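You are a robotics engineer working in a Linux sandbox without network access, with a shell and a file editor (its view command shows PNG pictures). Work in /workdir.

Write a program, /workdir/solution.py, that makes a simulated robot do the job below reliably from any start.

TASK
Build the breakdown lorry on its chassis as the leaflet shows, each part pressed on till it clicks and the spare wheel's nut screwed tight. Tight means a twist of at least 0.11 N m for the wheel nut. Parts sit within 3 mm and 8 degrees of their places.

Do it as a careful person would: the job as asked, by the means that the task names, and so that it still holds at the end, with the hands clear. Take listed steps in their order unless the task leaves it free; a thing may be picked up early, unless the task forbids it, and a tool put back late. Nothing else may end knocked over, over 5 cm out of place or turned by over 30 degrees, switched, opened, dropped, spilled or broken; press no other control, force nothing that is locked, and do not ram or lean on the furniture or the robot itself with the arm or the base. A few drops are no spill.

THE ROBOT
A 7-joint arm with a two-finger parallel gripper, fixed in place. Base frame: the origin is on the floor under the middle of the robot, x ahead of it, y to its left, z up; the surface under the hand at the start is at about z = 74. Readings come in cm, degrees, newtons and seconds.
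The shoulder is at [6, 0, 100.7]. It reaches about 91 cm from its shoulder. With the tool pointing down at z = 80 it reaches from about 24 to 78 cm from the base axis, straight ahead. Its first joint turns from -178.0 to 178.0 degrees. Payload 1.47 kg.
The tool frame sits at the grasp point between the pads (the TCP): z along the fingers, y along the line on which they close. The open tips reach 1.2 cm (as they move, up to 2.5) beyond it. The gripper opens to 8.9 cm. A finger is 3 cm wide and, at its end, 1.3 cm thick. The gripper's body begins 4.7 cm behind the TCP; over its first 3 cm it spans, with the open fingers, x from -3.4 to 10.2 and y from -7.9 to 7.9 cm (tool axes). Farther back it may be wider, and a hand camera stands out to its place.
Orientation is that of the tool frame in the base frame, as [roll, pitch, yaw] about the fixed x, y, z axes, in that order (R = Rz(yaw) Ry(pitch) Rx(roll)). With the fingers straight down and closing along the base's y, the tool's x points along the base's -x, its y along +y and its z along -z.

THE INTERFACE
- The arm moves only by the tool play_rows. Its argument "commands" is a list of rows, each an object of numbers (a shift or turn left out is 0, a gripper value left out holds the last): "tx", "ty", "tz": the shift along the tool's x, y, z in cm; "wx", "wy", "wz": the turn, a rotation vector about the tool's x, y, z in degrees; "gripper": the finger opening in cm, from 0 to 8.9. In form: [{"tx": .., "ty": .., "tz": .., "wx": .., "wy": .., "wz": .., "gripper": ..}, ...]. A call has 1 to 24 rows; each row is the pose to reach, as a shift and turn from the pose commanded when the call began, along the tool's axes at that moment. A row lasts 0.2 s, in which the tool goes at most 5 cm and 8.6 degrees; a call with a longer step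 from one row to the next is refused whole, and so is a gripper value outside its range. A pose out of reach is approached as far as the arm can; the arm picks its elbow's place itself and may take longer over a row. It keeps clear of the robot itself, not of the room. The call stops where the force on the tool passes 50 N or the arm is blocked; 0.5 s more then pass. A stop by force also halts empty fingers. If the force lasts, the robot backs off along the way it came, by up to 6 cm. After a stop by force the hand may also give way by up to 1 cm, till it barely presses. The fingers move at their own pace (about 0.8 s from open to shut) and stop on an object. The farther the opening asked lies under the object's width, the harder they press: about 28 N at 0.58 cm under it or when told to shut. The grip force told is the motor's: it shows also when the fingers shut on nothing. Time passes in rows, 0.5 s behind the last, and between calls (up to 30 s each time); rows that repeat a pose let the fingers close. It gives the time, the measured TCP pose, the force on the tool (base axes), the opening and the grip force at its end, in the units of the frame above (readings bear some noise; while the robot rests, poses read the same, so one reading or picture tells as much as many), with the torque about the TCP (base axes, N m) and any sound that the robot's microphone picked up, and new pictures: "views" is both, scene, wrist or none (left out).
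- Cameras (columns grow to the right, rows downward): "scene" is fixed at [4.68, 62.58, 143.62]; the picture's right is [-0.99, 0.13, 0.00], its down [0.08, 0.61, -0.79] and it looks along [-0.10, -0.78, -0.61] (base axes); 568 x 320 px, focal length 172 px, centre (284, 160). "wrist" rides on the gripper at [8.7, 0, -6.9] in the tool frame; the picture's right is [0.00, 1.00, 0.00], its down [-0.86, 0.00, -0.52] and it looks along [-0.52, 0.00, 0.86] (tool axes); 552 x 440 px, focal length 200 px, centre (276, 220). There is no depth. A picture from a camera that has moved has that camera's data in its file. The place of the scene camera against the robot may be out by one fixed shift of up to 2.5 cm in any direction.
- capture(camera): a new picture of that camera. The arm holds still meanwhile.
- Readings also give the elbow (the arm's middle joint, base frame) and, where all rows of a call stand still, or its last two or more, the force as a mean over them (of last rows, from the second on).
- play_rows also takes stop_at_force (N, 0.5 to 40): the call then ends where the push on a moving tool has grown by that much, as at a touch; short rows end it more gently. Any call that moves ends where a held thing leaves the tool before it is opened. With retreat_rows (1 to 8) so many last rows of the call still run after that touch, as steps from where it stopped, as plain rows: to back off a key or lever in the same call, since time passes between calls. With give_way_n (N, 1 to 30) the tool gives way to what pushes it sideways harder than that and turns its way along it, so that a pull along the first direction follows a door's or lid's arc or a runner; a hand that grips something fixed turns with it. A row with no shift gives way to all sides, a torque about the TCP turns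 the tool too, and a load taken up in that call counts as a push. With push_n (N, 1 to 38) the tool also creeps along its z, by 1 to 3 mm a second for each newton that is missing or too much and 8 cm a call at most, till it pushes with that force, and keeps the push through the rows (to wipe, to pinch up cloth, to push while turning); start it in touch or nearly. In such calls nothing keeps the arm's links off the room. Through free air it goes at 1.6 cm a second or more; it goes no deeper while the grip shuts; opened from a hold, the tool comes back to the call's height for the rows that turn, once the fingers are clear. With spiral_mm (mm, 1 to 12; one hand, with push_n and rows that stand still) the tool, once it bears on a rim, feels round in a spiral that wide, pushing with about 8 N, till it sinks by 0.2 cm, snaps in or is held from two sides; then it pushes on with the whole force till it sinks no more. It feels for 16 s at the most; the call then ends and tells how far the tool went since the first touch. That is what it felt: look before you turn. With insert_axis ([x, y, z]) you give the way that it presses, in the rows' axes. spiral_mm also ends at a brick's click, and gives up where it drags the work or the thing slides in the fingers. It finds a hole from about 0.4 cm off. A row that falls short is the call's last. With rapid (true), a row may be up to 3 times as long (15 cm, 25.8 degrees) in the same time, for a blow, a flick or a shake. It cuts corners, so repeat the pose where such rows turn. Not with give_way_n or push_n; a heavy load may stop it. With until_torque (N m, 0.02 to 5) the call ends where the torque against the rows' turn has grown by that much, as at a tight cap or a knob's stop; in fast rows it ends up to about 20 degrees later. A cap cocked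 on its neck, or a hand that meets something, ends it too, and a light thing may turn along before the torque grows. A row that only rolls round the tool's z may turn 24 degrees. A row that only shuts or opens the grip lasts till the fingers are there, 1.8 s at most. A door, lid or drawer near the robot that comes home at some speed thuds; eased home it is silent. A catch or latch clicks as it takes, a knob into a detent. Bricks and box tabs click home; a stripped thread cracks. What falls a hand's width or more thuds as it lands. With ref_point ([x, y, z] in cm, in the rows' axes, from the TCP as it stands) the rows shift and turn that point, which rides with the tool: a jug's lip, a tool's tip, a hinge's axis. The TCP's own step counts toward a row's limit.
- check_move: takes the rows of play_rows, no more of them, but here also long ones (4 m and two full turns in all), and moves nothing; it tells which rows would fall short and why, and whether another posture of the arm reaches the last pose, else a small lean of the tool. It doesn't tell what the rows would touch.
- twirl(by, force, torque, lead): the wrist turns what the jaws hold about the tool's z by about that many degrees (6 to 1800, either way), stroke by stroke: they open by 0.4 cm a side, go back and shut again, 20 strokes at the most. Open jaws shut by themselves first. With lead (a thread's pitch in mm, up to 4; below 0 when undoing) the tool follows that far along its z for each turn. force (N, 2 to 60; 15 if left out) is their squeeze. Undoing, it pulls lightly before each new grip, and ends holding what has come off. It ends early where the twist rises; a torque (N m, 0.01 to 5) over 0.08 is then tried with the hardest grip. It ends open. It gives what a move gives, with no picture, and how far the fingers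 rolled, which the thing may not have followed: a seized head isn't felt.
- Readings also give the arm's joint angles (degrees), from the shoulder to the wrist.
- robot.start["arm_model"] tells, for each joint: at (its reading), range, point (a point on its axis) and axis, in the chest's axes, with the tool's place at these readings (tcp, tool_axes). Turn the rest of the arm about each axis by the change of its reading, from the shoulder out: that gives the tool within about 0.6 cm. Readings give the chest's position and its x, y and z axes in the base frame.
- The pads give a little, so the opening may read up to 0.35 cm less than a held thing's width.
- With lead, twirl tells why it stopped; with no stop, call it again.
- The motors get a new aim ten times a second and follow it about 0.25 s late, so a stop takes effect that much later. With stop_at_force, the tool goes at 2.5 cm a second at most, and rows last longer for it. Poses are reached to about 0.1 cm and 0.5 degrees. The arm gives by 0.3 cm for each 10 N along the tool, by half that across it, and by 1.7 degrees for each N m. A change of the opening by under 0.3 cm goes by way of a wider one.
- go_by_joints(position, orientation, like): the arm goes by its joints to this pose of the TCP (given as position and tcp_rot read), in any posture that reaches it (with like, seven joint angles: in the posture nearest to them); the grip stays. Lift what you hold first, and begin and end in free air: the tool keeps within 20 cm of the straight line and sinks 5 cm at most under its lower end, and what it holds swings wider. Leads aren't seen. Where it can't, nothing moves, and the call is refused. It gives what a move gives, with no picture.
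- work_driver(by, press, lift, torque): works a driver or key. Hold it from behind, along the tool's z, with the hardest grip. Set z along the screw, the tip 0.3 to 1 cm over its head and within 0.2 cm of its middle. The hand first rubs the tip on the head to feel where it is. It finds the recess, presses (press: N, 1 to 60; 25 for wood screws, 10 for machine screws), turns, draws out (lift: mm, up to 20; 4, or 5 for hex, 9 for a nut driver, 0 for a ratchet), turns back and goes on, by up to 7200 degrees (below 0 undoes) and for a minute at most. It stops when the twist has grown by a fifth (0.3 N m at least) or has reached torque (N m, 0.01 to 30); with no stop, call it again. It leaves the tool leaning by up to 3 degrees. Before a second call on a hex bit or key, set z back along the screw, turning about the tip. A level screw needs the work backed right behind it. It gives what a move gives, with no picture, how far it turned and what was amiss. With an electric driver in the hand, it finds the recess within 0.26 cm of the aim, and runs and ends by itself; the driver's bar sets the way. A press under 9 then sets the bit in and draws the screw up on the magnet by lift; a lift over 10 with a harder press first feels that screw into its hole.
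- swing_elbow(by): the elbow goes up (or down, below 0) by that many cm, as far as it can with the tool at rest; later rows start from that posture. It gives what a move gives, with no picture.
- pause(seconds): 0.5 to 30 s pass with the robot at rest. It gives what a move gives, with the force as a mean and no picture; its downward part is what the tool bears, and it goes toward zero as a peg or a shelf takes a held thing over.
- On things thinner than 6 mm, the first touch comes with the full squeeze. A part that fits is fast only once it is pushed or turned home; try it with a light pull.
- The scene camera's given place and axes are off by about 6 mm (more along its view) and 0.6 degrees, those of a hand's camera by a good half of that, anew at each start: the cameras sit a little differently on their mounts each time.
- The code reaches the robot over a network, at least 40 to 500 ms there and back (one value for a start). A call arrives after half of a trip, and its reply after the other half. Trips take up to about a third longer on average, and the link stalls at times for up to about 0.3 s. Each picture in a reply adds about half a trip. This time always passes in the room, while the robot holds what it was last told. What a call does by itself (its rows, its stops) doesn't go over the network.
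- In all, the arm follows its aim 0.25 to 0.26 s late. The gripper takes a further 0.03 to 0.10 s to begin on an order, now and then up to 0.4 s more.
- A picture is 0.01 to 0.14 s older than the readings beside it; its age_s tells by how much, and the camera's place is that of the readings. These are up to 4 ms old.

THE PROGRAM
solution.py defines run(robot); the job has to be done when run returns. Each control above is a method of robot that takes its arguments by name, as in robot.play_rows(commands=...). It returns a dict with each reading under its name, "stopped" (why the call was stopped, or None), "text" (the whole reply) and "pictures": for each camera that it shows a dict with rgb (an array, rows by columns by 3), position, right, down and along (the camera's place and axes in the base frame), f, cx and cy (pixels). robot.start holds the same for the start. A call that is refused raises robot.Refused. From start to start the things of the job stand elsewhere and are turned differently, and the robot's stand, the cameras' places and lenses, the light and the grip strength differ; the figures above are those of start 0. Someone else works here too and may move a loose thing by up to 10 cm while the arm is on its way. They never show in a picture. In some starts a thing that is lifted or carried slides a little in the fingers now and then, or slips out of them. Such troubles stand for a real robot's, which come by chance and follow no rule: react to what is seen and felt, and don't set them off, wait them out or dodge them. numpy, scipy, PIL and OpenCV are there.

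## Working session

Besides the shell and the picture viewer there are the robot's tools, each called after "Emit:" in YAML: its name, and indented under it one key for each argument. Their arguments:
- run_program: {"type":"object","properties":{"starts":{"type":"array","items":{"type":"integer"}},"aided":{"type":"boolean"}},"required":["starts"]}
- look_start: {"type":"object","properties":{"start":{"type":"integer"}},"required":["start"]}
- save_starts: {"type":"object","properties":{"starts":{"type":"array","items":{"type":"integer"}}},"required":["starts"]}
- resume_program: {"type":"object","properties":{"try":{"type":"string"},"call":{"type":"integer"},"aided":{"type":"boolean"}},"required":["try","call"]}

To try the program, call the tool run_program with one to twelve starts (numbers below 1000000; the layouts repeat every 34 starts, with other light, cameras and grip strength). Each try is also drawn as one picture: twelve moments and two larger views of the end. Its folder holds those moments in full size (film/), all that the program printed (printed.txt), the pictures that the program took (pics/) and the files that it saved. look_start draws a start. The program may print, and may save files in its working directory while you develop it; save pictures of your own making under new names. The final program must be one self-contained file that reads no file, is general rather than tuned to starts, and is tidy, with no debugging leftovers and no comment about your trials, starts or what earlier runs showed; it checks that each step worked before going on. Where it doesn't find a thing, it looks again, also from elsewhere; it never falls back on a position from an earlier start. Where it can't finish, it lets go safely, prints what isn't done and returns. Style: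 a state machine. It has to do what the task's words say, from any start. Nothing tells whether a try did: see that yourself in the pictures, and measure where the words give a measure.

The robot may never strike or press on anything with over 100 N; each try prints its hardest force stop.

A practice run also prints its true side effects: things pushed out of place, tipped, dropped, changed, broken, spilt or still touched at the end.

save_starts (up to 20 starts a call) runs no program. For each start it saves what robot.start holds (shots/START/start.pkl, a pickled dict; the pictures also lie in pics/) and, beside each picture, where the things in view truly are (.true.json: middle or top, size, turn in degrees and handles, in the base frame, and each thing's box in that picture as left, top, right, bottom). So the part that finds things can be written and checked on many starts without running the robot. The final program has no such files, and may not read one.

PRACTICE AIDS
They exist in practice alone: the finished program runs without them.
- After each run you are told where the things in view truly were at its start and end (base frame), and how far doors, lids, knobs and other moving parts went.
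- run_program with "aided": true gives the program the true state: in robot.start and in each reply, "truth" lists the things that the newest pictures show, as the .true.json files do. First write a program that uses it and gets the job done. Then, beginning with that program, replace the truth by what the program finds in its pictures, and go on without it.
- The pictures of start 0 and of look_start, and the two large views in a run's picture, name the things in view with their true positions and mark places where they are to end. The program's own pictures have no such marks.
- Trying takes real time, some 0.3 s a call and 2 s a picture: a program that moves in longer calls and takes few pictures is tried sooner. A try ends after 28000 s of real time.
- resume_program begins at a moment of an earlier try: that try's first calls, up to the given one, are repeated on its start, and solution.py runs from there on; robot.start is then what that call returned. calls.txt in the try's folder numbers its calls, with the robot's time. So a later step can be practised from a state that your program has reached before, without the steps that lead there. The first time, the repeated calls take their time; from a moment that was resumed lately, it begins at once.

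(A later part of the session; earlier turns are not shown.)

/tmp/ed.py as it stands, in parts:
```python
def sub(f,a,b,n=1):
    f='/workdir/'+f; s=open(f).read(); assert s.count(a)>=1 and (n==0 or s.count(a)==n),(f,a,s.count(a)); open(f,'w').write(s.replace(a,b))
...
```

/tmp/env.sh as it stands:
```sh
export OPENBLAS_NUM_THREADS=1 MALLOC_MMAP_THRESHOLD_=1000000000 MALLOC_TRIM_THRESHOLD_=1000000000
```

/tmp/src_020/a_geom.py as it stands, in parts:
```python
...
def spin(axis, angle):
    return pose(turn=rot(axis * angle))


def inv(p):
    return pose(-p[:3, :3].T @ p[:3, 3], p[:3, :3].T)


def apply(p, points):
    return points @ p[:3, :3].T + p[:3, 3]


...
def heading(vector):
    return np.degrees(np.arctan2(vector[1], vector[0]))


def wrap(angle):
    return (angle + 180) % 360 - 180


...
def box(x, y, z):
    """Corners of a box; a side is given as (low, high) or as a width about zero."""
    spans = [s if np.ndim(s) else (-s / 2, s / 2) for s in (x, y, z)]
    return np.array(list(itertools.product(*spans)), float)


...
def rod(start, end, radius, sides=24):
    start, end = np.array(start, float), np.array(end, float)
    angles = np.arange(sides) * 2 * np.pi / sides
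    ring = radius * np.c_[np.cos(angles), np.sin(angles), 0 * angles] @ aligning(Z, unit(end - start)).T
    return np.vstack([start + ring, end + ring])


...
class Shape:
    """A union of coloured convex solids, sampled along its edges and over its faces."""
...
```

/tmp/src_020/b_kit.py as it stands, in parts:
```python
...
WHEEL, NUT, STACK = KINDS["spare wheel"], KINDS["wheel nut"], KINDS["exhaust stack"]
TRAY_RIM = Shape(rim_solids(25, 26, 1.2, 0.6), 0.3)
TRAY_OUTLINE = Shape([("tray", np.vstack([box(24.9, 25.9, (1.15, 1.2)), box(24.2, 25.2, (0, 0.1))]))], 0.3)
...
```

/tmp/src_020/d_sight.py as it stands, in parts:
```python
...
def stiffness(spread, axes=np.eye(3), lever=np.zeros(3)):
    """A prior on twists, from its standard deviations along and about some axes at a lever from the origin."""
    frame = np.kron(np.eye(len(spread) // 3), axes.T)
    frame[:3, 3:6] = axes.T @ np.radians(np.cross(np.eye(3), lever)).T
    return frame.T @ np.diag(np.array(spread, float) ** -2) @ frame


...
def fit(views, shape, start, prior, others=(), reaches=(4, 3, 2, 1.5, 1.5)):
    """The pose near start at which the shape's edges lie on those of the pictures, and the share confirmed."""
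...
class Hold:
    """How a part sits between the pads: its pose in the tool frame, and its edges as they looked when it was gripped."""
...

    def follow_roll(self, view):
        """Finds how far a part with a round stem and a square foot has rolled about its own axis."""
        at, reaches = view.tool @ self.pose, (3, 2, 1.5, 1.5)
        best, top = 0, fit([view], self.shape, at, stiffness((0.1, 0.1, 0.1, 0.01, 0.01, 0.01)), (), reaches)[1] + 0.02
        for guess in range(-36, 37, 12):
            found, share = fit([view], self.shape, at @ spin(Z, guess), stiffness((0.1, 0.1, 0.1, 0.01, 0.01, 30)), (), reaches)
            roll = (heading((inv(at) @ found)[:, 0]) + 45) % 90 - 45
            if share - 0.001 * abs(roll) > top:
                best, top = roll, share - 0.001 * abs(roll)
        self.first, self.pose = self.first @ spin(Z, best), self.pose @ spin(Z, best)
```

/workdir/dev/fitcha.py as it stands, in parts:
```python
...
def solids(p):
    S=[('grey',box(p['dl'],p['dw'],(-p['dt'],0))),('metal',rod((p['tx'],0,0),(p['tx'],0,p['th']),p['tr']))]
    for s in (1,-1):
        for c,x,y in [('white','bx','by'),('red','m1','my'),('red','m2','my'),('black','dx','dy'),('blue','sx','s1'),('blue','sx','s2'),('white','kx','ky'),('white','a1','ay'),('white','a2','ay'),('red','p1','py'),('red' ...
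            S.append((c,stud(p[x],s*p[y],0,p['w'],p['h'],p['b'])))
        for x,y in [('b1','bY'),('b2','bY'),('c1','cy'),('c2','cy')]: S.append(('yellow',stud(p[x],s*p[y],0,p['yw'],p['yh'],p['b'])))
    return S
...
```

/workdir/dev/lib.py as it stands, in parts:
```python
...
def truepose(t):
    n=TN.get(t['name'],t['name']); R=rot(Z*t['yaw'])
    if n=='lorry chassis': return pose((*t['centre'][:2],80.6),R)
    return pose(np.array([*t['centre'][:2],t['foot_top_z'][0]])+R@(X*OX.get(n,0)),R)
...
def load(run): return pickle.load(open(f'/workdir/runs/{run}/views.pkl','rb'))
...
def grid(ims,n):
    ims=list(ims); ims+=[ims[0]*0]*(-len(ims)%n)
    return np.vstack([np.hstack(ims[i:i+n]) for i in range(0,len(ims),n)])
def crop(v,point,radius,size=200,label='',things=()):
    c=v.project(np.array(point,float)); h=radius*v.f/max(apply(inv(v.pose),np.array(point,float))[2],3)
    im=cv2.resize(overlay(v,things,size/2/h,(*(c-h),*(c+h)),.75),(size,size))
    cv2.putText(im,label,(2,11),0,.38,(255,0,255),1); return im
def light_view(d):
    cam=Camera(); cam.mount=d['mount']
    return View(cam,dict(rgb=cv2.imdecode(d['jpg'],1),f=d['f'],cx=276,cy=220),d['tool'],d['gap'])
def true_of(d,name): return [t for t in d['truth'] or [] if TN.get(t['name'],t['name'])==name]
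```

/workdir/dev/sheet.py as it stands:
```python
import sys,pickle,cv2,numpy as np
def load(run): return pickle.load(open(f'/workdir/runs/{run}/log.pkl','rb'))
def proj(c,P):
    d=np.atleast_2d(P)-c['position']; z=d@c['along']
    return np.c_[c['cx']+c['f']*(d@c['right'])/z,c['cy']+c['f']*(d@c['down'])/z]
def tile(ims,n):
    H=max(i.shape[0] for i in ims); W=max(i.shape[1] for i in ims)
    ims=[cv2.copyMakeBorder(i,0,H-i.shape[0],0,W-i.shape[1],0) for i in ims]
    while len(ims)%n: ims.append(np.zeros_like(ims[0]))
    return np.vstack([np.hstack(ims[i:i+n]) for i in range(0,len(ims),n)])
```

```bash
cd /workdir; cat src/e_bench.py
```

```text
# ----------------------------------------------------------------- the bench

CELL = 0.6
GRID = np.stack(np.meshgrid(np.arange(-20, 105, CELL), np.arange(-100, 100, CELL), [TABLE], indexing="ij"), -1)[:, :, 0]
SEEN, SURE = 0.45, 0.56
CLEAR_LEAD = 30


def cell_of(points):
    return tuple(np.clip(np.rint((points - GRID[0, 0])[:, :2] / CELL).astype(int), 0, np.array(GRID.shape[:2]) - 1).T)


class Part:
    """A loose part, with the verdict on its latest sighting."""

    def __init__(self, kind, at, score=0.0, weight=0.0):
        self.kind, self.at, self.score, self.weight = kind, at, score, weight

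    @property
    def middle(self):
        return apply(self.at, self.kind.shape.middle)

    @property
    def body(self):
        return self.kind.shape, self.at

    def share_within(self, shape, at, skin):
        """How much of the part lies in a shape, or less than the skin outside it."""
        if np.linalg.norm(self.middle - apply(at, shape.middle)) > self.kind.shape.radius + shape.radius:
            return 0
        return (shape.depth(apply(inv(at) @ self.at, self.kind.shape.cloud[::3])) < skin).mean()

    def overlaps(self, other):
        return max(a.share_within(b.kind.hull, b.at, 0.05) for a, b in ((self, other), (other, self))) > 0.15


def largest_patches(mask, least_area):
    """Convex outlines, in grid indices, of the patches of a mask; the largest comes first."""
    mask = cv2.morphologyEx(mask.astype(np.uint8), cv2.MORPH_OPEN, np.ones((3, 3), np.uint8))
    outlines = [cv2.convexHull(o) for o in cv2.findContours(mask, cv2.RETR_EXTERNAL, cv2.CHAIN_APPROX_SIMPLE)[0]]
    return sorted([o for o in outlines if cv2.contourArea(o) * CELL ** 2 > least_area], key=cv2.contourArea)[::-1]


class Bench:
    """What is known of the table: the trays, the chassis with what is mounted on it, and the loose parts."""

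    def __init__(self):
        self.chassis = self.stand = self.table = None
        self.trays, self.loose, self.mirages, self.tried = [], [], [], []
        self.rebuild([])

    def rebuild(self, mounted):
        """Sets the (kind, place) pairs that the lorry consists of; the leaflet's other steps are left to do."""
        self.mounted = mounted
        self.built = Shape(chassis_solids() + [(colour, apply(at, corners)) for kind, at in mounted
                                               for colour, corners in kind.solids], 0.2)
        self.steps_left = [(KINDS[name], pose(place)) for name, place in LEAFLET
                           if not any(kind.name == name and np.allclose(at[:3, 3], place) for kind, at in mounted)]

    def mount(self, part, place):
        """Counts a loose part to the lorry."""
        self.loose.remove(part)
        self.tried.clear()
        self.rebuild(self.mounted + [(part.kind, place)])

    def dismiss(self, part):
        """Forgets a loose part, and is slower to believe in it there again."""
        self.loose.remove(part)
        self.mirages.append((part.kind, part.middle))

    # ---- what stands where

    def lorry(self):
        return [] if self.chassis is None else [(self.built, self.chassis), (UNDERCARRIAGE, self.chassis)]

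    def bodies(self, but=None):
        return self.lorry() + self.trays + [part.body for part in self.loose if part is not but]

    def points_near(self, point, reach, but=None):
        """Points on everything that stands within reach of a point, seen from above."""
        clouds = [apply(at, shape.cloud) for shape, at in self.bodies(but)
                  if np.hypot(*(apply(at, shape.middle) - point)[:2]) < reach + shape.radius]
        points = np.vstack(clouds + [np.zeros((0, 3))])
        return points[np.hypot(*(points - point)[:, :2].T) < reach]

    def relief(self, reach, but=None):
        """For each cell of the grid, the highest top within reach."""
        tops = np.full(GRID.shape[:2], TABLE, np.float32)
        points = self.points_near(GRID[0, 0], np.inf, but)
        np.maximum.at(tops, cell_of(points), points[:, 2])
        return cv2.dilate(tops, cv2.getStructuringElement(cv2.MORPH_ELLIPSE, (2 * round(reach / CELL) + 1,) * 2))

    def floor(self, points):
        on_tray = np.zeros(points.shape[:-1], bool)
        for rim, at in self.trays:
            on_tray |= (np.abs(apply(inv(at), points)[..., :2]) < rim.high[:2] - 0.4).all(-1)
        return TABLE + TRAY_FLOOR * on_tray

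    def by_leaflet(self, points):
        """The leaflet stands behind the place where the lorry was first seen."""
        if self.stand is None:
            return np.zeros(points.shape[:-1], bool)
        local = apply(inv(self.stand), points)
        behind = -np.sign(inv(self.stand)[1, 3]) * local[..., 1]
        return (behind > 19 + 0.25 * (points[..., 2] - TABLE)) & (np.abs(local[..., 0]) < 30) & (points[..., 2] < 103)

    def free_spots(self, part):
        """A few places within easy reach where a part can be put down well clear of everything else."""
        free = self.table & ~self.by_leaflet(GRID) & (self.relief(0, part) <= TABLE)
        room = cv2.distanceTransform(free.astype(np.uint8), cv2.DIST_L2, 5) * CELL
        merit = np.minimum(room, 11) - 0.4 * np.maximum(np.abs(np.linalg.norm(GRID[..., :2], axis=2) - 56) - 8, 0)
        merit -= 0.02 * np.linalg.norm(GRID - part.middle, axis=2) + 99 * (room < part.kind.shape.radius + 1.5)
        spots = []
        while len(spots) < 3 and merit.max() > -20:
            spot = GRID.reshape(-1, 3)[merit.argmax()]
            spots.append(np.r_[spot[:2], self.floor(spot)])
            merit[np.linalg.norm(GRID - spot, axis=2) < 12] = -99
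        return spots

    # ---- reading the pictures

    def plan_view(self, views, layer, height=0.0, bodies=()):
        """A layer of the pictures laid on the table and averaged; zero where none of them shows it."""
        total, weight = np.zeros(GRID.shape[:2]), np.full(GRID.shape[:2], 1e-12)
        for view in views:
            pixels = view.project(GRID + height * Z)
            share = view.pick(view.free > view.cover(bodies), pixels) / ((GRID - view.eye) ** 2).sum(2) ** 2
            total, weight = total + share * view.pick(layer(view), pixels), weight + share
        return total / weight

    def find_table(self, views):
        patches = largest_patches(self.plan_view(views, lambda view: view.bare) > 0.4, 1000)
        if patches:
            top = cv2.fillConvexPoly(np.zeros(GRID.shape[:2], np.uint8), patches[0], 1)
            self.table = cv2.erode(top, np.ones((5, 5))) > 0
        return bool(patches)

    def find_trays(self, views):
        green, neutral = COLOURS.index("tray"), COLOURS.index("table")
        greenness = self.plan_view(views, lambda view: view.paints[green] - view.paints[neutral], 0.8, self.lorry())
        self.trays = []
        for outline in largest_patches((greenness > 0) & self.table, 200):
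            (column, row), _, angle = cv2.minAreaRect(outline)
            centre = GRID[0, 0] + CELL * np.array([row, column, 0])
            near = sorted(views, key=lambda view: np.linalg.norm(view.eye - centre))[:6]
            fits = [track(near, TRAY_OUTLINE, pose(centre, rot(Z * (turn - angle))), self.lorry()) for turn in (0, 90)]
            self.trays.append((TRAY_RIM, max(fits, key=lambda pair: pair[1])[0]))

    def track_trays(self, views):
        others = self.lorry() + [part.body for part in self.loose]
        for k, (_, at) in enumerate(self.trays):
            if near := self.best_views(views, TRAY_OUTLINE, at, reach=40, least=0.5):
                moved, share = track(near, TRAY_OUTLINE, at, others)
                unmoved = confirmed([Edges(view, TRAY_OUTLINE, at, 1.5, others) for view in near])
                if share > max(0.5, unmoved + 0.2) and apart(at, moved)[0] > 0.55:
                    self.trays[k] = TRAY_RIM, moved

    def sights(self, views, cells, bodies):
        """Each view with its clear pixels and the cells for which it is among the three nearest."""
        clear = [view.free > view.cover(bodies) for view in views]
        distance = np.array([np.where(view.pick(mask, view.project(cells + Z)), np.linalg.norm(cells - view.eye, axis=1), np.inf)
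                             for view, mask in zip(views, clear)])
        chosen = (distance <= np.sort(distance, axis=0)[min(2, len(views) - 1)]) & (distance < 65)
        return [(view, mask, np.flatnonzero(mine)) for view, mask, mine in zip(views, clear, chosen) if mine.any()]

    @staticmethod
    def best_views(views, shape, at, others=(), reach=65, least=0.3):
        """The three views that show a shape best, from within reach and by no less than a share of it."""
        points, rated = apply(at, shape.skin[::len(shape.skin) // 30]), []
        for view in views:
            distance = np.linalg.norm(view.eye - apply(at, shape.middle))
            share = view.shows(points, others).mean() if distance < reach else 0
            rated += [(distance / share ** 2, view)] if share > least else []
        return [view for _, view in sorted(rated, key=lambda pair: pair[0])[:3]]

    def find_chassis(self, views):
        inner = cv2.erode(self.table.astype(np.uint8), np.ones((15, 15), np.uint8)) > 0
        dark = self.plan_view(views, lambda view: view.paints[COLOURS.index("black")], 3)
        cells = GRID[::2, ::2][(inner & (cv2.blur(dark, (45, 45)) > 0.06))[::2, ::2]] + DECK_HEIGHT * Z
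        if not len(cells):
            return False
        attitudes, found = [spin(Z, yaw) for yaw in range(0, 180, 4)], []
        for at in likely_poses(self.sights(views, cells, []), CHASSIS_OUTLINE, attitudes, cells, 3):
            near = self.best_views(views, self.built, at)
            for turn in (0, 180):
                guess = snap_to(near, self.built, at @ spin(Z, turn), twist_grid((1.2, 1.2, 0, 0, 0, 3)))
                guess = fit(near, self.built, guess, stiffness((1, 1, 0.001, 0.01, 0.01, 3)))[0]
                found.append((judge(near, self.built, guess)[0] + judge(near, CHASSIS_OUTLINE, guess)[0], guess))
        self.chassis = max(found, key=lambda pair: pair[0])[1] if found else None
        return bool(found)

    def busy(self, views, bodies):
        """The cells of the table on which all the pictures show something that is not yet accounted for."""
        def layer(view):
            return cv2.dilate(np.maximum(1.5 * np.abs(view.grain), 1 - 2 * view.bare).clip(0, 1), np.ones((5, 5)))

        local = np.abs(apply(inv(self.chassis), GRID)[..., :2])
        under_lorry = (local < (13, 6.8)).all(2) | (local < (15.3, 4)).all(2)
        return (self.plan_view(views, layer, 1.0, bodies) > 0.6) & self.table & ~self.by_leaflet(GRID) & ~under_lorry

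    @staticmethod
    def verdict(views, kind, at, others):
        score, weight = judge(views, kind.shape, at, others)
        return Part(kind, at, score ** 0.8 * stands_out(views, kind.shape, at, others) ** 0.2, weight)

    def sighting(self, views, kind, at, others):
        """A part fitted near a rough pose by sliding and turning it on its floor."""
        if not views:
            return Part(kind, at)
        at = snap_to(views, kind.shape, at, twist_grid((0.5, 0.5, 0, 0, 0, 9), 5), others, 6)
        at = fit(views, kind.shape, at, stiffness((1, 1, 0.003, 0.02, 0.02, 5)), others, (3, 2, 1.5))[0]
        return self.verdict(views, kind, at, others)

    def leaning(self, views, part, others):
        """A part fitted freely, since it may lean on something."""
        shape, at = part.kind.shape, part.at
        for spans, reach in (((0.8, 0.8, 0.8, 18, 18, 9), 14), ((0.3, 0.3, 0.3, 7, 7, 4), 7)):
            twists = twist_grid(spans, 5)
            twists[:, :3] += np.cross(np.radians(twists[:, 3:]), at[:3, 3] - apply(at, shape.middle))
            at = snap_to(views, shape, at, twists, others, reach)
        at = fit(views, shape, at, stiffness((1, 1, 1, 8, 8, 5)), others, (4, 3, 2, 1.5, 1.5))[0]
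        sunk = apply(at, shape.vertices)[:, 2].min() < TABLE - 0.3
        return Part(part.kind, at) if sunk else self.verdict(views, part.kind, at, others)

    def candidates(self, views, kinds, toppled, cells, masks, bodies):
        """Sightings of some kinds on some cells, upright only or lying anyhow; pixels under the masks are left out."""
        sights, found = self.sights(views, cells, masks), []
        for kind in sorted(set(kinds), key=lambda kind: kind.name):
            tinted = np.zeros(len(cells))
            for view, _, mine in sights:
                tint = cv2.dilate(view.paints[kind.paints].astype(np.float32).max(0), np.ones((9, 9)))
                tinted[mine] += view.pick(tint, view.project(cells[mine] + Z))
            keep = tinted > 0.4
            if not keep.any():
                continue
            kept = [(view, clear, (np.cumsum(keep) - 1)[mine[keep[mine]]]) for view, clear, mine in sights if keep[mine].any()]
            step = 10 if kind.shape.radius > 4 else 15
            attitudes = [spin(Z, yaw) @ rest for rest in (kind.rests if toppled else kind.rests[:1])
                         for yaw in range(0, 360 // kind.turns if abs(rest[2, 2]) > 0.99 else 360, step)]
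            for at in likely_poses(kept, kind.shape, attitudes, cells[keep], 3 + 2 * kinds.count(kind) + 3 * toppled):
                found.append(self.sighting(self.best_views(views, kind.shape, at, bodies), kind, at, bodies))
        return found

    def has_room(self, part):
        fixed = any(part.share_within(shape, at, -0.1) > 0.1 for shape, at in self.lorry() + self.trays)
        return not fixed and not any(part.overlaps(other) for other in self.loose)

    def accept(self, found, least):
        """Takes the best sightings of missing kinds for loose parts."""
        for part in sorted(found, key=lambda part: -part.score):
            misled = any(kind is part.kind and np.linalg.norm(part.middle - spot) < 2 for kind, spot in self.mirages)
            if part.score > least + 0.1 * misled and part.kind in self.missing() and self.has_room(part):
                self.loose.append(part)

    def find_parts(self, views, least):
        """Looks on the table for the missing parts: first for upright ones, then for ones that lie or lean anyhow."""
        found = []
        for toppled in (False, True):
            if self.missing():
                cells = GRID[self.busy(views, self.bodies())]
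                cells[:, 2] = self.floor(cells)
                found += self.candidates(views, self.missing(), toppled, cells, self.bodies(), self.bodies())
                self.accept(found, least if toppled else SURE)
        self.try_leaning(views, found, least)

    def find_on_lorry(self, views):
        over = (np.abs(apply(inv(self.chassis), GRID)[..., :2]) < (16, 6)).all(2)
        cells = np.vstack([np.c_[GRID[over][:, :2], self.relief(reach)[over]] for reach in (0.6, 1.8)])
        found = self.candidates(views, self.missing(), True, cells[cells[:, 2] > TABLE + 3], [], self.bodies())
        self.accept(found, SURE)
        self.try_leaning(views, found, SEEN + 0.05)

    def try_leaning(self, views, found, least):
        hopeful = [part for part in found if part.kind in self.missing() and part.score > 0.25
                   and not any(part.overlaps(other) for other in self.loose)]
        hopeful = sorted(hopeful, key=lambda part: -part.score)[:4]
        others = self.bodies()
        self.accept([self.leaning(self.best_views(views, *part.body, others), part, others) for part in hopeful], least + 0.05)

    def missing(self):
        """The kinds that the leaflet still asks for and that are not among the loose parts."""
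        kinds = [kind for kind, _ in self.steps_left]
        for part in self.loose:
            kinds.remove(part.kind)
        return kinds

    def review(self, views, least, wanted=None):
        """Checks the trays and loose parts that the pictures should show, and looks for the parts that are missing."""
        self.track_trays(views)
        for part in list(self.loose):
            others = self.bodies(but=part)
            if near := self.best_views(views, *part.body, others, 40, 0.7):
                sighting = self.sighting(near, part.kind, part.at, others)
                if sighting.score < (max(SEEN - 0.05, part.score - 0.25) if part is wanted else SEEN - 0.1):
                    self.loose.remove(part)
                elif sighting.score > SURE and np.linalg.norm(sighting.middle - part.middle) > 0.3:
                    part.at = sighting.at
        self.find_parts(views, least)

    def study(self, views, part, thorough):
        """Settles which way round a part lies, and how, from close pictures. Returns how clear the choice was."""
        kind, others = part.kind, self.bodies(but=part)
        floor, lowest = self.floor(part.middle), apply(part.at, kind.shape.vertices)[:, 2].min()
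        floor = floor if lowest < floor + 1.5 else lowest
        cells = GRID[np.linalg.norm((GRID - part.middle)[..., :2], axis=2) < 2.2] + Z * (floor - TABLE)
        starts = [part.at] + [found.at for found in self.candidates(views, [kind], True, cells, others, others)]
        rivals = [self.sighting(views, kind, at, others) for at in starts]
        best = max(rivals, key=lambda rival: rival.weight)
        rivals += [self.sighting(views, kind, kind.standing(attitude, best.middle, floor), others)
                   for attitude in kind.look_alikes(best.at)]
        rivals.sort(key=lambda rival: -rival.weight)
        for flat in rivals[:6 if thorough or rivals[0].score < SURE else 1]:
            free = self.leaning(views, flat, others)
            if between(free.at[2, :3], flat.at[2, :3]) > 5 or abs(free.middle[2] - flat.middle[2]) > 0.25:
                free.weight -= 10 + 0.05 * abs(free.weight)
                rivals.append(free)
        for rival in rivals:
            rival.weight += 15 * (rival.at[2, 2] > 0.99)
        rivals = sorted(rivals, key=lambda rival: -rival.weight)
        twin = min(kind.twins, key=lambda twin: apart(rivals[0].at @ twin, part.at)[1])
        part.at, part.score = rivals[0].at @ twin, rivals[0].score
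        return rivals[0].weight - max((rival.weight for rival in rivals if not kind.same(rival.at, part.at)), default=-np.inf)

    def shows_mounted(self, views, part, place):
        """The score of a part at a place on the lorry."""
        return judge(views, part.kind.shape, self.chassis @ place, self.bodies(but=part))[0]

    def still_mounted(self, views):
        """The mounted parts that the pictures show in their places, or cannot show."""
        bodies, kept = [(kind.shape, self.chassis @ place) for kind, place in self.mounted], []
        for body, pair in zip(bodies, self.mounted):
            others = [other for other in bodies if other is not body]
            hidden = sum(Edges(view, *body, 1.5, others).size.sum() for view in views) < 50 * len(views)
            kept += [pair] if hidden or judge(views, *body, others)[0] > 0.42 else []
        return kept

    def track_chassis(self, views, others):
        """Follows the small shifts of the chassis, which stands loose on the table. Returns whether it is seen."""
        at, share = track(views, self.built, self.chassis, others + self.bodies()[2:])
        if share > 0.38:
            self.chassis = at
        return share > 0.38
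```

```bash
cd /workdir; sed -n 117,142p runs/020_start29/trace.txt | cut -c1-250; echo; for s in 15 17 23 26 27 29 30 31 32; do echo == $s; grep -A9 "exhaust stack try" runs/020_start$s/trace.txt | grep -E "locate>|square_up>" | sed -E 's/.*(est-true.*)/\1/' | cut -c1-120; done
```

```text
[298 1016s] press>release off [ 0.01 -0.04  0.1 ] F [ 0.8 -0.7  3. ]
[300 1021s] release>choose est-true [-0.02  0.03 -0.04] 0.0 tilt 0 shown 0.56
[300 1021s] choose>locate ==== exhaust stack try 1
[303 1033s] locate>prepare  views 2 score 0.61 up 1.00 est-true [ 0.07 -0.01 -0.  ] 0.9 tilt 0 lead 626
[303 1033s] prepare>approach final True w 1.4 q 1.14 skew 0 lean 0 tip [-0.   -0.8   3.25]
[310 1048s] approach>grip  above 0.57
[311 1050s] grip>lift gap 1.4 force 22.5
[313 1054s] lift>square_up HIDDEN 2
[314 1057s] square_up>carry est-true [-0.02  0.05 -0.07] 5.3 tilt 0 hand 0.87 n752 roll 0.0
[316 1063s] align>press chassis [ 0.01 -0.    0.09] est-true [-0.01  0.1  -0.05] 4.9 tilt 0 hand 0.68 n752 SLID [0. 0. 0.] track 0.64
     ! 321 press None snap [1.5, -0.3, 3.7] [69.98, 1.24, 86.28] 
[321 1072s] press>release off [-0.02  0.   -0.03] F [ 1.5 -0.3  3.7]
[323 1077s] release>choose est-true [ 0.    0.04 -0.04] 5.1 tilt 0 shown 0.67
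[323 1077s] choose>locate ==== exhaust stack try 1
[326 1091s] locate>prepare  views 2 score 0.64 up 1.00 est-true [-0.02 -0.01  0.  ] 1.7 tilt 0 lead 567
[326 1091s] prepare>approach final True w 1.4 q 1.15 skew 0 lean 0 tip [-0.8   0.    3.25]
[334 1109s] approach>grip  above 0.57
[335 1110s] grip>lift gap 1.41 force 23.2
[337 1116s] square_up>carry est-true [-0.04  0.03 -0.04] 1.0 tilt 1 hand 0.86 n750 roll 0.0
[339 1122s] align>press chassis [ 0.03  0.01 -0.11] est-true [ 0.04 -0.02 -0.02] 5.0 tilt 0 hand 0.77 n750 SLID [0. 0. 0.] track 0.64
     ! 344 press stopped in row 12: the force on the tool changed snap [1.1, -0.5, 0.3] [63.98, 1.2, 86.32] 
[344 1132s] press>release off [-0.05 -0.04  0.01] F [ 1.1 -0.5  0.3]
[346 1137s] release>choose est-true [ 0.03  0.04 -0.04] 5.0 tilt 0 shown 0.65
[346 1137s] choose>locate ==== crane post try 1
[349 1151s] locate>prepare  views 2 score 0.77 up 1.00 est-true [ 0.01 -0.01  0.  ] 0.3 tilt 0 lead 58
[349 1151s] prepare>approach final True w 2.4 q 1.98 skew 0 lean 0 tip [ 0.   -0.    2.05]

== 15
est-true [-0.01 -0.02 -0.  ] -0.3 tilt 0 lead 772
est-true [-0.04 -1.39 11.89] 14.3 tilt 0 hand 0.16 n813 SLID [ 0.34 -0.24  5.  ] roll 6.3
est-true [ 0.03 -0.01  0.  ] 1.6 tilt 0 lead 146
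est-true [ 0.03 -0.05 -0.11] 0.9 tilt 1 hand 0.81 n652 roll 0.0
est-true [-0.03 -0.02 -0.  ] -0.3 tilt 0 lead 577
est-true [0.04 0.03 0.04] -0.2 tilt 1 hand 0.75 n626 roll 0.0
== 17
est-true [ 0.01 -0.02  0.  ] -1.1 tilt 0 lead 769
est-true [ 0.04 -0.04  0.03] -1.1 tilt 0 hand 0.92 n787 roll 0.0
est-true [-0.02 -0.02  0.  ] 0.6 tilt 0 lead 625
est-true [0.04 0.03 0.03] 0.1 tilt 1 hand 0.87 n807 roll 0.0
== 23
est-true [-0.02 -0.04  0.  ] -0.3 tilt 0 lead 638
est-true [-0.06  0.08 -0.22] -0.7 tilt 0 hand 0.87 n612 roll 0.0
est-true [ 0.01 -0.04  0.  ] 0.1 tilt 0 lead 574
est-true [ 0.02 -0.05 -0.05] -0.5 tilt 1 hand 0.83 n609 roll 0.0
== 26
est-true [-0.01 -0.03 -0.  ] 0.3 tilt 0 lead 746
est-true [-0.    0.02 -0.09] 0.6 tilt 0 hand 0.93 n740 roll 0.0
est-true [-0.02 -0.02 -0.  ] 1.3 tilt 0 lead 49
est-true [ 0.04  0.09 -0.05] 0.7 tilt 1 hand 0.87 n698 roll 0.0
== 27
est-true [ 0.01 -0.03  0.  ] -0.1 tilt 0 lead 638
est-true [-0.02  0.11 -0.07] 0.1 tilt 0 hand 0.91 n809 roll 0.0
est-true [-0.03  0.01  0.  ] -1.5 tilt 0 lead 692
est-true [ 0.04 -0.09  0.05] 0.3 tilt 0 hand 0.81 n811 roll 1.3
== 29
est-true [ 0.07 -0.01 -0.  ] 0.9 tilt 0 lead 626
est-true [-0.02  0.05 -0.07] 5.3 tilt 0 hand 0.87 n752 roll 0.0
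est-true [-0.02 -0.01  0.  ] 1.7 tilt 0 lead 567
est-true [-0.04  0.03 -0.04] 1.0 tilt 1 hand 0.86 n750 roll 0.0
== 30
est-true [ 0.01 -0.03 -0.  ] 0.7 tilt 0 lead 704
est-true [0.04 0.01 0.04] 1.3 tilt 1 hand 0.93 n762 roll 0.0
est-true [-0.05 -0.03 -0.  ] 1.8 tilt 0 lead 711
est-true [-0.02 -0.03  0.07] 0.2 tilt 0 hand 0.87 n834 roll 0.0
== 31
est-true [-0.01 -0.04  0.  ] 1.4 tilt 0 lead 679
est-true [0.06 0.03 0.02] 0.4 tilt 0 hand 0.91 n745 roll 0.0
est-true [-0.01 -0.01  0.  ] 0.7 tilt 0 lead 690
est-true [-0.04 -0.04 -0.03] -2.7 tilt 0 hand 0.90 n821 roll -3.0
== 32
est-true [ 0.01 -0.   -0.  ] 0.8 tilt 0 lead 674
est-true [-0.02 -0.04  0.08] 1.4 tilt 0 hand 0.77 n888 roll 1.2
est-true [ 0.04  0.   -0.  ] -0.6 tilt 0 lead 648
est-true [ 0.01 -0.    0.  ] 0.1 tilt 0 hand 0.84 n601 roll 0.0
```

```bash
cd /workdir; . /tmp/env.sh; sed -n 1,80p dev/lib.py; cat dev/q2.py | head -60
```

```text
import sys,glob,pickle,time,os
sys.path.insert(0,'/workdir/dev')
from sheet import tile
for _f in sorted(glob.glob('/workdir/src/[a-y]_*.py')): exec(compile(open(_f).read(),_f,'exec'))
np.set_printoptions(precision=2,suppress=True,linewidth=190)
TN={'lorry seat':'seat','lorry cab':'cab','front bumper':'bumper','lorry bonnet':'bonnet'}
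OX={'dashboard':-.36,'bumper':.15,'bonnet':.07,'crane jib':-1.3}
def tray_rim(x,y): return TRAY_RIM if (x,y)==(12.5,13) else Shape(rim_solids(2*x,2*y,1.2,.6),.3)
def toolof(r): return pose(r['position'],Rotation.from_euler('xyz',r['tcp_rot'],degrees=True).as_matrix())
def mkview(cam,r): return View(cam,r['pictures']['wrist'],toolof(r),r['finger_gap'])
def truepose(t):
    n=TN.get(t['name'],t['name']); R=rot(Z*t['yaw'])
    if n=='lorry chassis': return pose((*t['centre'][:2],80.6),R)
    return pose(np.array([*t['centre'][:2],t['foot_top_z'][0]])+R@(X*OX.get(n,0)),R)
def truths(L):
    T={}
    for _,r in L:
        for t in r.get('truth',[]): T[(t['name'],tuple(np.round(t['centre'])))]=t
    return list(T.values())
def datasets():
    for f in sorted(glob.glob('/workdir/runs/00[89]_*/log.pkl'),key=lambda f:int(f.split('start')[1].split('/')[0])):
        yield int(f.split('start')[1].split('/')[0]),pickle.load(open(f,'rb'))
def overlay(v,things,S=2,box=None,gamma=.8):
    x0,y0,x1,y1=box or (0,0,552,440)
    im=cv2.warpAffine(v.rgb[:,:,::-1],np.array([[S,0,-x0*S],[0,S,-y0*S]],float),(int((x1-x0)*S),int((y1-y0)*S)),flags=cv2.INTER_CUBIC)
    im=(255*(im/255.)**gamma).astype(np.uint8)
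    for sh,at in things:
        i,o=sh.edges_seen(apply(inv(at),v.eye)); P=apply(at,sh.edge[i]); ok=v.shows(P)
        for p,k in zip((v.project(P)[ok]-(x0,y0))*S,o[ok]): cv2.circle(im,(int(p[0]*16),int(p[1]*16)),11,(255,255,0) if k else (0,255,0),-1,cv2.LINE_AA,4)
    return im
def zoom(v,things,size=240,pad=10):
    sh,at=things[0]; uv=v.project(apply(at,sh.vertices)); c=(uv.min(0)+uv.max(0))/2; h=(uv.max(0)-uv.min(0)).max()/2+pad
    return cv2.resize(overlay(v,things,size/2/h,(*(c-h),*(c+h))),(size,size))
import zlib
def load(run): return pickle.load(open(f'/workdir/runs/{run}/views.pkl','rb'))
def scene(d):
    cam=Camera(); cam.mount=d['mount']
    v=View(cam,dict(rgb=cv2.imdecode(d['jpg'],1),f=d['f'],cx=276,cy=220),d['tool'],d['gap'])
    B=Bench(); B.stand=B.chassis=d['chassis']; B.trays=[(tray_rim(*h[:2]),a) for h,a in d['trays']]
    if d.get('table'): B.table=np.unpackbits(np.frombuffer(zlib.decompress(d['table']),np.uint8))[:GRID[...,0].size].reshape(GRID.shape[:2])>0
    B.mounted=[(KINDS[n],p) for n,p in d['mounted'][:-1]]
    for n,p in d['mounted'][-1:]: B.loose=[Part(KINDS[n],p)]; B.mount(B.loose[0],p)
    B.loose=[Part(KINDS[n],a,s) for n,a,s in d['loose']]
    return v,B
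def grid(ims,n):
    ims=list(ims); ims+=[ims[0]*0]*(-len(ims)%n)
    return np.vstack([np.hstack(ims[i:i+n]) for i in range(0,len(ims),n)])
def crop(v,point,radius,size=200,label='',things=()):
    c=v.project(np.array(point,float)); h=radius*v.f/max(apply(inv(v.pose),np.array(point,float))[2],3)
    im=cv2.resize(overlay(v,things,size/2/h,(*(c-h),*(c+h)),.75),(size,size))
    cv2.putText(im,label,(2,11),0,.38,(255,0,255),1); return im
def light_view(d):
    cam=Camera(); cam.mount=d['mount']
    return View(cam,dict(rgb=cv2.imdecode(d['jpg'],1),f=d['f'],cx=276,cy=220),d['tool'],d['gap'])
def true_of(d,name): return [t for t in d['truth'] or [] if TN.get(t['name'],t['name'])==name]
from lib import *
from t_short import builder
E=[];H=[]
for run in sorted(glob.glob('/workdir/runs/017_*'))[int(sys.argv[1])::2]:
    run=run.split('/')[-1]; L=load(run); d=[d for d in L if d['state']=='locate'][0]; _,B=scene(d)
    V=[light_view(dict(e,mount=d['mount'])) for e in L if e['state']=='survey'][:9]; B.find_trays(V); trays=B.trays; T={}; del V
    def err():
        return max(min(np.abs(apply(at,box(25,26,(0,0)))[:,None,:2]-apply(pose(t['centre'],rot(Z*t['yaw'])),box(25,26,(0,0)))[None,:,:2]).max(2).min(1).max() for t in T.values()) for _,at in trays)
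    e=[]; grip=None
    for a,b in zip(L,L[1:]):
        T.update({t['name']:t for t in b['truth'] if 'tray' in t['name']})
        if a['state']==b['state']=='locate' and len(T)==2:
            v,B=scene(b); B.trays=trays; B.track_trays([light_view(a),v]); e.append(err())
        if b['state']=='grip' and b['part']: grip=b
        if b['state']=='align' and a['state']=='grip':
            k=KINDS[b['part'][0]]; h=Hold(light_view(a),k.shape,inv(a['plan'][0])); v=light_view(b); r=h.update(v); t=min(true_of(b,k.name),key=lambda t:np.linalg.norm(t['centre']-b['tool'][:3,3]),default=None)
            if t and t['tilt']<5:
                er=(v.tool@h.pose)[:3,3]-truepose(t)[:3,3]
                if np.abs(er[:2]).max()>.17 or h.pose is not h.first or r<.4: print('   ',run[4:],b['call'],k.name,'%.2f'%r,er,twist_from(h.first,h.pose)[[0,2,4]])
    print(run,len(trays),'tray err first %.2f median %.2f max %.2f'%(e[0],np.median(e),max(e)))
if sys.argv[1]=='0':
  for run in('017_start24','017_start9'):
    S,_=pickle.load(open(f'/workdir/runs/{run}/snaps.pkl','rb')); d=S[-1]; b=builder(run,d['call'],d['state']); M=b.bench.mounted
    for n in (3,5,15):
        b.bench.rebuild(M[:n]); print(n,[(k.name,None if (t:=plan_pressing(b.arm,b.bench,k,p)) is None else str(((inv(b.bench.chassis@p)@t)[:3,3]-Z*tip_reach(0)).round(1))) for k,p in M[:n] if not k.round])
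```

```bash
cd /workdir; . /tmp/env.sh; cat > dev/q3.py <<'E'
from lib import *
ims=[]
for run in ['020_start29','020_start31','020_start27']:
  L=load(run)
  for d in L:
    if d['part'] and d['part'][0]=='exhaust stack' and d['state'] in('approach','grip','lift','square_up','align','release'):
        T=true_of(d,'exhaust stack')
        t=min(T,key=lambda t:np.linalg.norm(t['centre']-d['tool'][:3,3]),default=None)
        if not t: continue
        print(run,d['call'],d['state'],t['centre'],t['yaw'],t['tilt'],'tool yaw %.1f'%heading(d['tool'][:,0]),'rel %.1f'%wrap(t['yaw']-heading(d['tool'][:,0])),(inv(d['tool'])@truepose(t))[:3,3], d['gap'])
        if run.endswith('29') and d['state'] in('lift','square_up','align','release'):
            v=light_view(d); at=truepose(t)
            ims.append(crop(v,apply(at,Z*1.5),2.5,300,f"{d['call']} {d['state']}"))
cv2.imwrite('/tmp/a.png',grid(ims,5))
print(t)
E
python dev/q3.py
```

```text
020_start29 305 approach [52.7, -20.0, 78.3] -85.0 0 tool yaw -84.1 rel -0.9 [-0.81  0.11 11.32] 3.19
020_start29 311 grip [52.7, -20.0, 78.3] -85.0 0 tool yaw -84.8 rel -0.2 [-0.77  0.05  5.69] 1.4
020_start29 311 lift [52.7, -20.0, 78.3] -85.0 0 tool yaw -84.8 rel -0.2 [-0.77  0.05  5.69] 1.4
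020_start29 312 lift [52.7, -20.1, 81.3] -85.0 0 tool yaw -84.8 rel -0.2 [-0.73  0.07  5.7 ] 1.4
020_start29 314 square_up [75.3, 2.0, 89.5] -95.0 0 tool yaw -89.7 rel -5.3 [-0.75 -0.02  5.68] 1.4
020_start29 316 align [70.1, 2.0, 87.5] -95.0 0 tool yaw -90.1 rel -4.9 [-0.7  -0.01  5.69] 1.4
020_start29 323 release [70.0, 2.0, 84.5] -95.0 0 tool yaw -89.6 rel -5.4 [-0.76 -0.1  10.97] 2.83
020_start29 329 approach [53.2, -26.0, 78.3] -86.0 0 tool yaw -84.0 rel -2.0 [-0.73  0.   11.16] 3.17
020_start29 335 grip [53.2, -26.0, 78.3] -86.0 1 tool yaw -84.2 rel -1.8 [-0.73  0.03  5.76] 1.41
020_start29 335 lift [53.2, -26.0, 78.3] -86.0 1 tool yaw -84.2 rel -1.8 [-0.73  0.03  5.76] 1.41
020_start29 337 square_up [56.4, 1.9, 89.6] -91.0 1 tool yaw -90.0 rel -1.0 [-0.77 -0.04  5.71] 1.41
020_start29 339 align [64.0, 2.0, 87.5] -95.0 0 tool yaw -90.0 rel -5.0 [-0.82  0.04  5.73] 1.41
020_start29 346 release [64.0, 2.0, 84.5] -95.0 0 tool yaw -89.9 rel -5.1 [-0.77  0.07 11.37] 2.79
020_start31 257 approach [43.0, -14.5, 78.3] -89.0 0 tool yaw -87.7 rel -1.3 [-0.89  0.06 11.28] 3.19
020_start31 263 grip [43.0, -14.5, 78.3] -89.0 0 tool yaw -88.6 rel -0.4 [-0.8   0.06  5.73] 1.37
020_start31 263 lift [43.0, -14.5, 78.3] -89.0 0 tool yaw -88.6 rel -0.4 [-0.8   0.06  5.73] 1.37
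020_start31 264 lift [43.1, -14.5, 81.3] -89.0 1 tool yaw -88.6 rel -0.4 [-0.81 -0.04  5.75] 1.37
020_start31 266 square_up [67.8, 7.0, 89.5] -90.0 0 tool yaw -89.6 rel -0.4 [-0.77  0.07  5.76] 1.37
020_start31 268 align [60.1, 6.9, 87.4] -91.0 0 tool yaw -90.1 rel -0.9 [-0.77 -0.05  5.8 ] 1.37
020_start31 275 release [60.0, 7.0, 84.5] -91.0 0 tool yaw -89.8 rel -1.2 [-0.75 -0.05 11.13] 2.78
020_start31 280 approach [43.0, -20.5, 78.3] -90.0 0 tool yaw -89.4 rel -0.6 [-0.75  0.01 11.24] 3.25
020_start31 284 grip [43.0, -20.5, 78.3] -90.0 0 tool yaw -89.6 rel -0.4 [-0.82  0.    5.75] 1.4
020_start31 284 lift [43.0, -20.5, 78.3] -90.0 0 tool yaw -89.6 rel -0.4 [-0.82  0.    5.75] 1.4
020_start31 286 square_up [45.8, 7.1, 89.4] -90.0 0 tool yaw -89.7 rel -0.3 [-0.84 -0.04  5.72] 1.4
020_start31 288 align [53.9, 7.0, 87.5] -87.0 0 tool yaw -86.6 rel -0.4 [-0.77  0.01  5.73] 1.4
020_start31 295 release [54.0, 7.0, 84.5] -87.0 0 tool yaw -86.6 rel -0.4 [-0.8  -0.04 11.38] 2.77
020_start27 286 approach [48.0, -19.5, 78.3] -89.0 0 tool yaw -89.3 rel 0.3 [-0.78 -0.01 11.3 ] 3.14
020_start27 292 grip [48.0, -19.5, 78.3] -89.0 0 tool yaw -89.3 rel 0.3 [-0.71 -0.02  5.7 ] 1.43
020_start27 292 lift [48.0, -19.5, 78.3] -89.0 0 tool yaw -89.3 rel 0.3 [-0.71 -0.02  5.7 ] 1.43
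020_start27 293 lift [47.8, -19.5, 81.4] -89.0 0 tool yaw -89.3 rel 0.3 [-0.73  0.03  5.7 ] 1.43
020_start27 295 square_up [73.4, 1.8, 89.5] -90.0 0 tool yaw -89.9 rel -0.1 [-0.69 -0.02  5.68] 1.43
020_start27 297 align [65.1, 2.0, 87.6] -90.0 0 tool yaw -89.7 rel -0.3 [-0.76  0.02  5.66] 1.43
020_start27 305 release [65.0, 2.0, 84.5] -90.0 0 tool yaw -90.3 rel 0.3 [-0.9  -0.06 10.36] 2.76
020_start27 310 approach [48.0, -25.5, 78.3] -90.0 0 tool yaw -91.7 rel 1.7 [-0.78 -0.05 11.24] 3.22
020_start27 316 grip [48.0, -25.5, 78.3] -90.0 0 tool yaw -90.7 rel 0.7 [-0.85  0.    5.76] 1.42
020_start27 316 lift [48.0, -25.5, 78.3] -90.0 0 tool yaw -90.7 rel 0.7 [-0.85  0.    5.76] 1.42
020_start27 318 square_up [51.1, 1.9, 89.6] -89.0 0 tool yaw -89.9 rel 0.9 [-0.89  0.04  5.8 ] 1.42
020_start27 320 align [58.9, 2.1, 87.6] -90.0 0 tool yaw -91.3 rel 1.3 [-0.84  0.01  5.75] 1.42
020_start27 327 release [59.0, 2.0, 84.5] -90.0 0 tool yaw -91.0 rel 1.0 [-0.84  0.06 11.19] 2.75
{'name': 'exhaust stack', 'centre': [59.0, 2.0, 84.5], 'size': [1.8, 1.8, 7.8], 'yaw': -90.0, 'tilt': 0, 'foot_top_z': [80.6, 88.4]}
```

View /tmp/a.png

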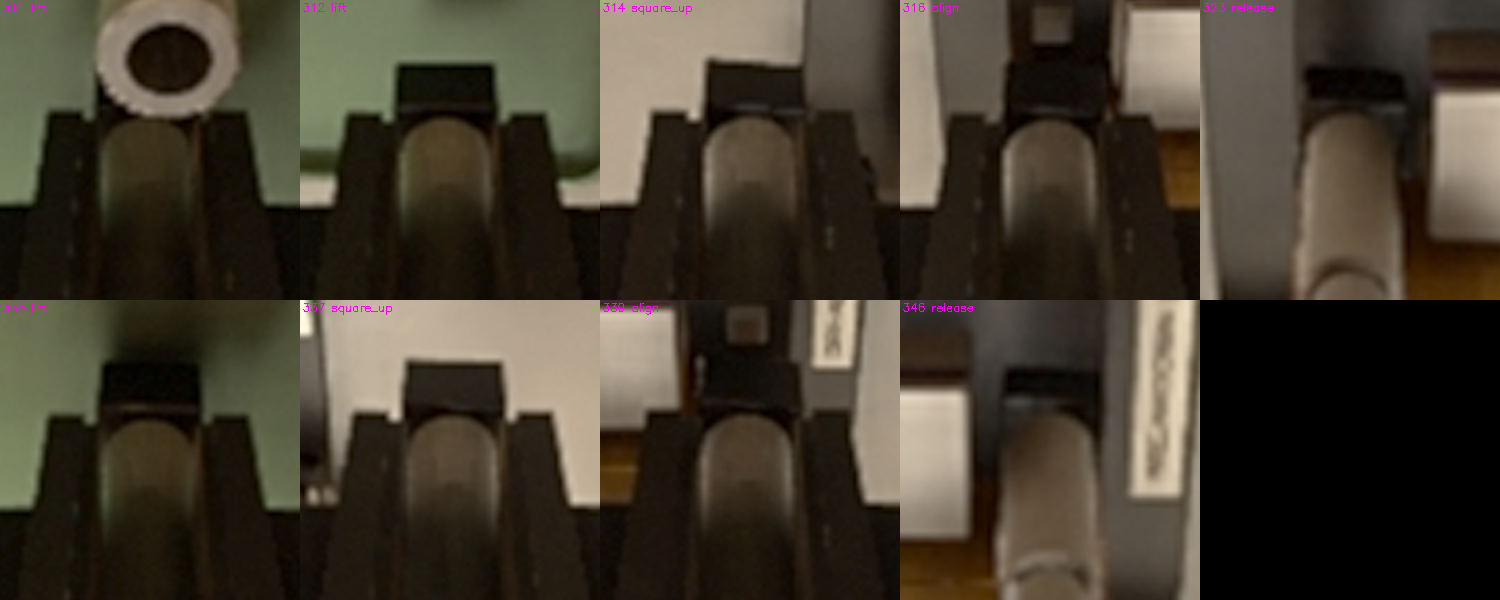

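```bash
cd /workdir; . /tmp/env.sh; cat > dev/q4.py <<'E'
from lib import *
out=[]
for run in sorted(glob.glob('/workdir/runs/020_*')+glob.glob('/workdir/runs/017_*')):
  run=run.split('/')[-1]; L=load(run); k=0
  for d in L:
    if d['part'] and d['part'][0]=='exhaust stack' and d['state'] in('grip','lift','square_up','align'):
        t=min(true_of(d,'exhaust stack'),key=lambda t:np.linalg.norm(t['centre']-d['tool'][:3,3]),default=None)
        out.append((run,d,t))
pickle.dump(out,open('/tmp/stack.pkl','wb'))
E
python dev/q4.py; cat > dev/q5.py <<'E'
from lib import *
D=pickle.load(open('/tmp/stack.pkl','rb'))
FOOT=Shape([("black", box(1.73, 1.73, (0, 1.48)))],0.08)
STEM=Shape([("metal", rod((0, 0, 1.48), (0, 0, 5.64), 0.7))])
for run,d,t in D:
    if not t or d['state']=='grip': continue
    v=light_view(d); held=inv(d['plan'][0]); at=v.tool@held
    true=(wrap(t['yaw']-heading(at[:,0]))+45)%90-45
    res=[]
    for sh,oth in((STACK.shape,()),(FOOT,[(STEM,at)])):
        f,s=fit([v],sh,at,stiffness((0.1,0.1,0.1,0.01,0.01,30)),oth,(3,2,1.5,1.5)); res.append('%5.1f (%.2f)'%(heading((inv(at)@f)[:,0]),s))
    print(run[2:],d['call'],d['state'][:5],'true %5.1f'%true,*res)
E
python dev/q5.py | grep -v lift | awk '{print}' | column -c 200
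```

```text
bash: column: command not found
```

```bash
cd /workdir; . /tmp/env.sh; python dev/q5.py > /tmp/o.txt; grep squar /tmp/o.txt; echo; grep "^0_.*align" /tmp/o.txt;  grep "^7_.*align" /tmp/o.txt | awk '$5>3||$5<-3'
```

```text
0_start15 291 squar true  -8.0  -0.0 (0.00)  -0.0 (0.00)
0_start15 312 squar true  -0.9   2.4 (0.60)  -0.5 (0.73)
0_start15 334 squar true   0.2  -2.6 (0.59)   0.5 (0.56)
0_start17 262 squar true   1.1   1.8 (0.74)   1.1 (0.73)
0_start17 286 squar true  -0.1   1.0 (0.61)   0.2 (0.66)
0_start23 298 squar true   0.7   0.2 (0.52)   0.3 (0.71)
0_start23 321 squar true   0.5  -1.3 (0.59)   0.1 (0.73)
0_start26 309 squar true  -0.6  -0.5 (0.68)  -1.2 (0.71)
0_start26 330 squar true  -0.7   2.6 (0.62)  -0.8 (0.66)
0_start27 295 squar true  -0.1   0.8 (0.69)  -0.2 (0.66)
0_start27 318 squar true   0.9   0.9 (0.63)   0.1 (0.70)
0_start29 314 squar true  -5.3  -4.8 (0.67)  -5.5 (0.70)
0_start29 337 squar true  -1.0  -3.9 (0.75)  -2.2 (0.68)
0_start30 287 squar true  -1.3   2.1 (0.68)  -0.8 (0.70)
0_start30 309 squar true  -0.2   1.7 (0.72)  -0.1 (0.64)
0_start31 266 squar true  -0.4  -2.0 (0.68)  -0.2 (0.70)
0_start31 286 squar true  -0.3  -2.6 (0.68)  -1.0 (0.64)
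0_start32 282 squar true  -0.2   1.2 (0.69)   0.1 (0.72)
0_start32 302 squar true  -0.1   0.9 (0.72)   0.6 (0.71)

0_start15 314 align true  -0.9   1.4 (0.41)  -3.5 (0.19)
0_start15 336 align true   0.7  -2.7 (0.57)  -1.0 (0.61)
0_start17 264 align true   1.1   3.1 (0.63)   0.4 (0.46)
0_start17 288 align true  -0.1   2.1 (0.50)   4.9 (0.37)
0_start23 300 align true   0.7   2.0 (0.41)   0.4 (0.41)
0_start23 323 align true   0.6  -2.9 (0.46)  -5.6 (0.41)
0_start26 311 align true  -0.8   1.6 (0.59)   1.9 (0.51)
0_start26 332 align true  -0.7  -0.1 (0.50)  -2.5 (0.37)
0_start27 297 align true  -0.3   1.2 (0.54)   1.0 (0.29)
0_start27 320 align true   1.3  -1.8 (0.45)  -6.6 (0.34)
0_start29 316 align true  -4.9  -4.6 (0.57)  -4.0 (0.53)
0_start29 339 align true  -5.0  -4.0 (0.60)  -1.4 (0.36)
0_start30 289 align true  -1.3   1.4 (0.62)  -1.2 (0.53)
0_start30 311 align true  -0.2   0.4 (0.60)  -0.3 (0.44)
0_start31 268 align true  -0.9  -1.4 (0.62)   0.9 (0.41)
0_start31 288 align true  -0.4  -3.4 (0.62)  -1.1 (0.51)
0_start32 284 align true  -1.1   1.5 (0.60)   0.2 (0.46)
0_start32 304 align true  -0.1  -0.6 (0.62)   2.4 (0.46)
7_start27 314 align true   8.0   6.3 (0.49)   5.4 (0.43)
```

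```bash
cd /workdir; . /tmp/env.sh; cat > /tmp/e.py <<'E'
import sys; sys.path.insert(0,'/tmp')
from ed import *
s=open('/workdir/src/d_sight.py').read()
i=s.index('    def follow_roll')
s=s[:i]+'''    def follow_roll(self, view):
        """Finds from its square foot how far a stack has rolled about its own axis."""
        at, prior = view.tool @ self.pose, stiffness((0.1, 0.1, 0.1, 0.01, 0.01, 30))
        fits = [fit([view], STACK_FOOT, at @ spin(Z, guess), prior, (), (3, 2, 1.5, 1.5)) for guess in range(-36, 37, 12)]
        rolls = [((heading((inv(at) @ found)[:, 0]) + 45) % 90 - 45, share) for found, share in fits if share > 0.3]
        roll = max(rolls, key=lambda pair: pair[1] - 0.002 * abs(pair[0]), default=(0, 0))[0]
        self.first, self.pose = self.first @ spin(Z, roll), self.pose @ spin(Z, roll)
'''
open('/workdir/src/d_sight.py','w').write(s)
sub('src/b_kit.py','TRAY_RIM = ','STACK_FOOT = Shape(STACK.solids[:1], 0.08)\nTRAY_RIM = ',1)
E
python /tmp/e.py; cat > dev/q5.py <<'E'
from lib import *
D=pickle.load(open('/tmp/stack.pkl','rb'))
for run,d,t in D:
    if not t or d['state'] not in('square_up',): continue
    v=light_view(d); held=inv(d['plan'][0]); at=v.tool@held
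    true=(wrap(t['yaw']-heading(at[:,0]))+45)%90-45
    res=[]
    for off in (0,7,-15,28):
        h=Hold.__new__(Hold); h.first=h.pose=held@spin(Z,off); h.follow_roll(v); res.append('%5.1f'%((heading((inv(held)@h.pose)[:,0])+45)%90-45))
    print(run[2:],d['call'],d['state'][:5],'true %5.1f'%true,*res)
E
python dev/q5.py
```

```text
0_start15 291 squar true  -8.0   0.0   7.0 -15.0  28.0
0_start15 312 squar true  -0.9  -0.5  -0.8  -0.6  -0.3
0_start15 334 squar true   0.2   1.3   3.2   0.3   2.4
0_start17 262 squar true   1.1   0.9   1.1   0.7   1.0
0_start17 286 squar true  -0.1   0.2   0.1   0.1  -0.0
0_start23 298 squar true   0.7   0.3   0.2   0.2   0.2
0_start23 321 squar true   0.5   0.2   0.2   0.1   0.2
0_start26 309 squar true  -0.6  -1.6  -1.7  -1.6  -1.8
0_start26 330 squar true  -0.7  -1.0  -0.7  -1.0  -0.8
0_start27 295 squar true  -0.1   0.3  -0.0   0.1  -0.3
0_start27 318 squar true   0.9  -0.0   0.3   0.4  -0.3
0_start29 314 squar true  -5.3  -5.9  -5.9  -6.0  -5.9
0_start29 337 squar true  -1.0  -2.3  -2.5  -2.3  -2.5
0_start30 287 squar true  -1.3  -0.7  -0.5  -0.7  -0.7
0_start30 309 squar true  -0.2  -0.1  -1.0  -0.6   0.9
0_start31 266 squar true  -0.4  -0.4  -0.1  -0.0  -0.1
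0_start31 286 squar true  -0.3  -0.6  -0.8  -0.7  -1.5
0_start32 282 squar true  -0.2   0.4   0.3  -0.0   0.5
0_start32 302 squar true  -0.1   0.4   0.5   0.5   0.3
```

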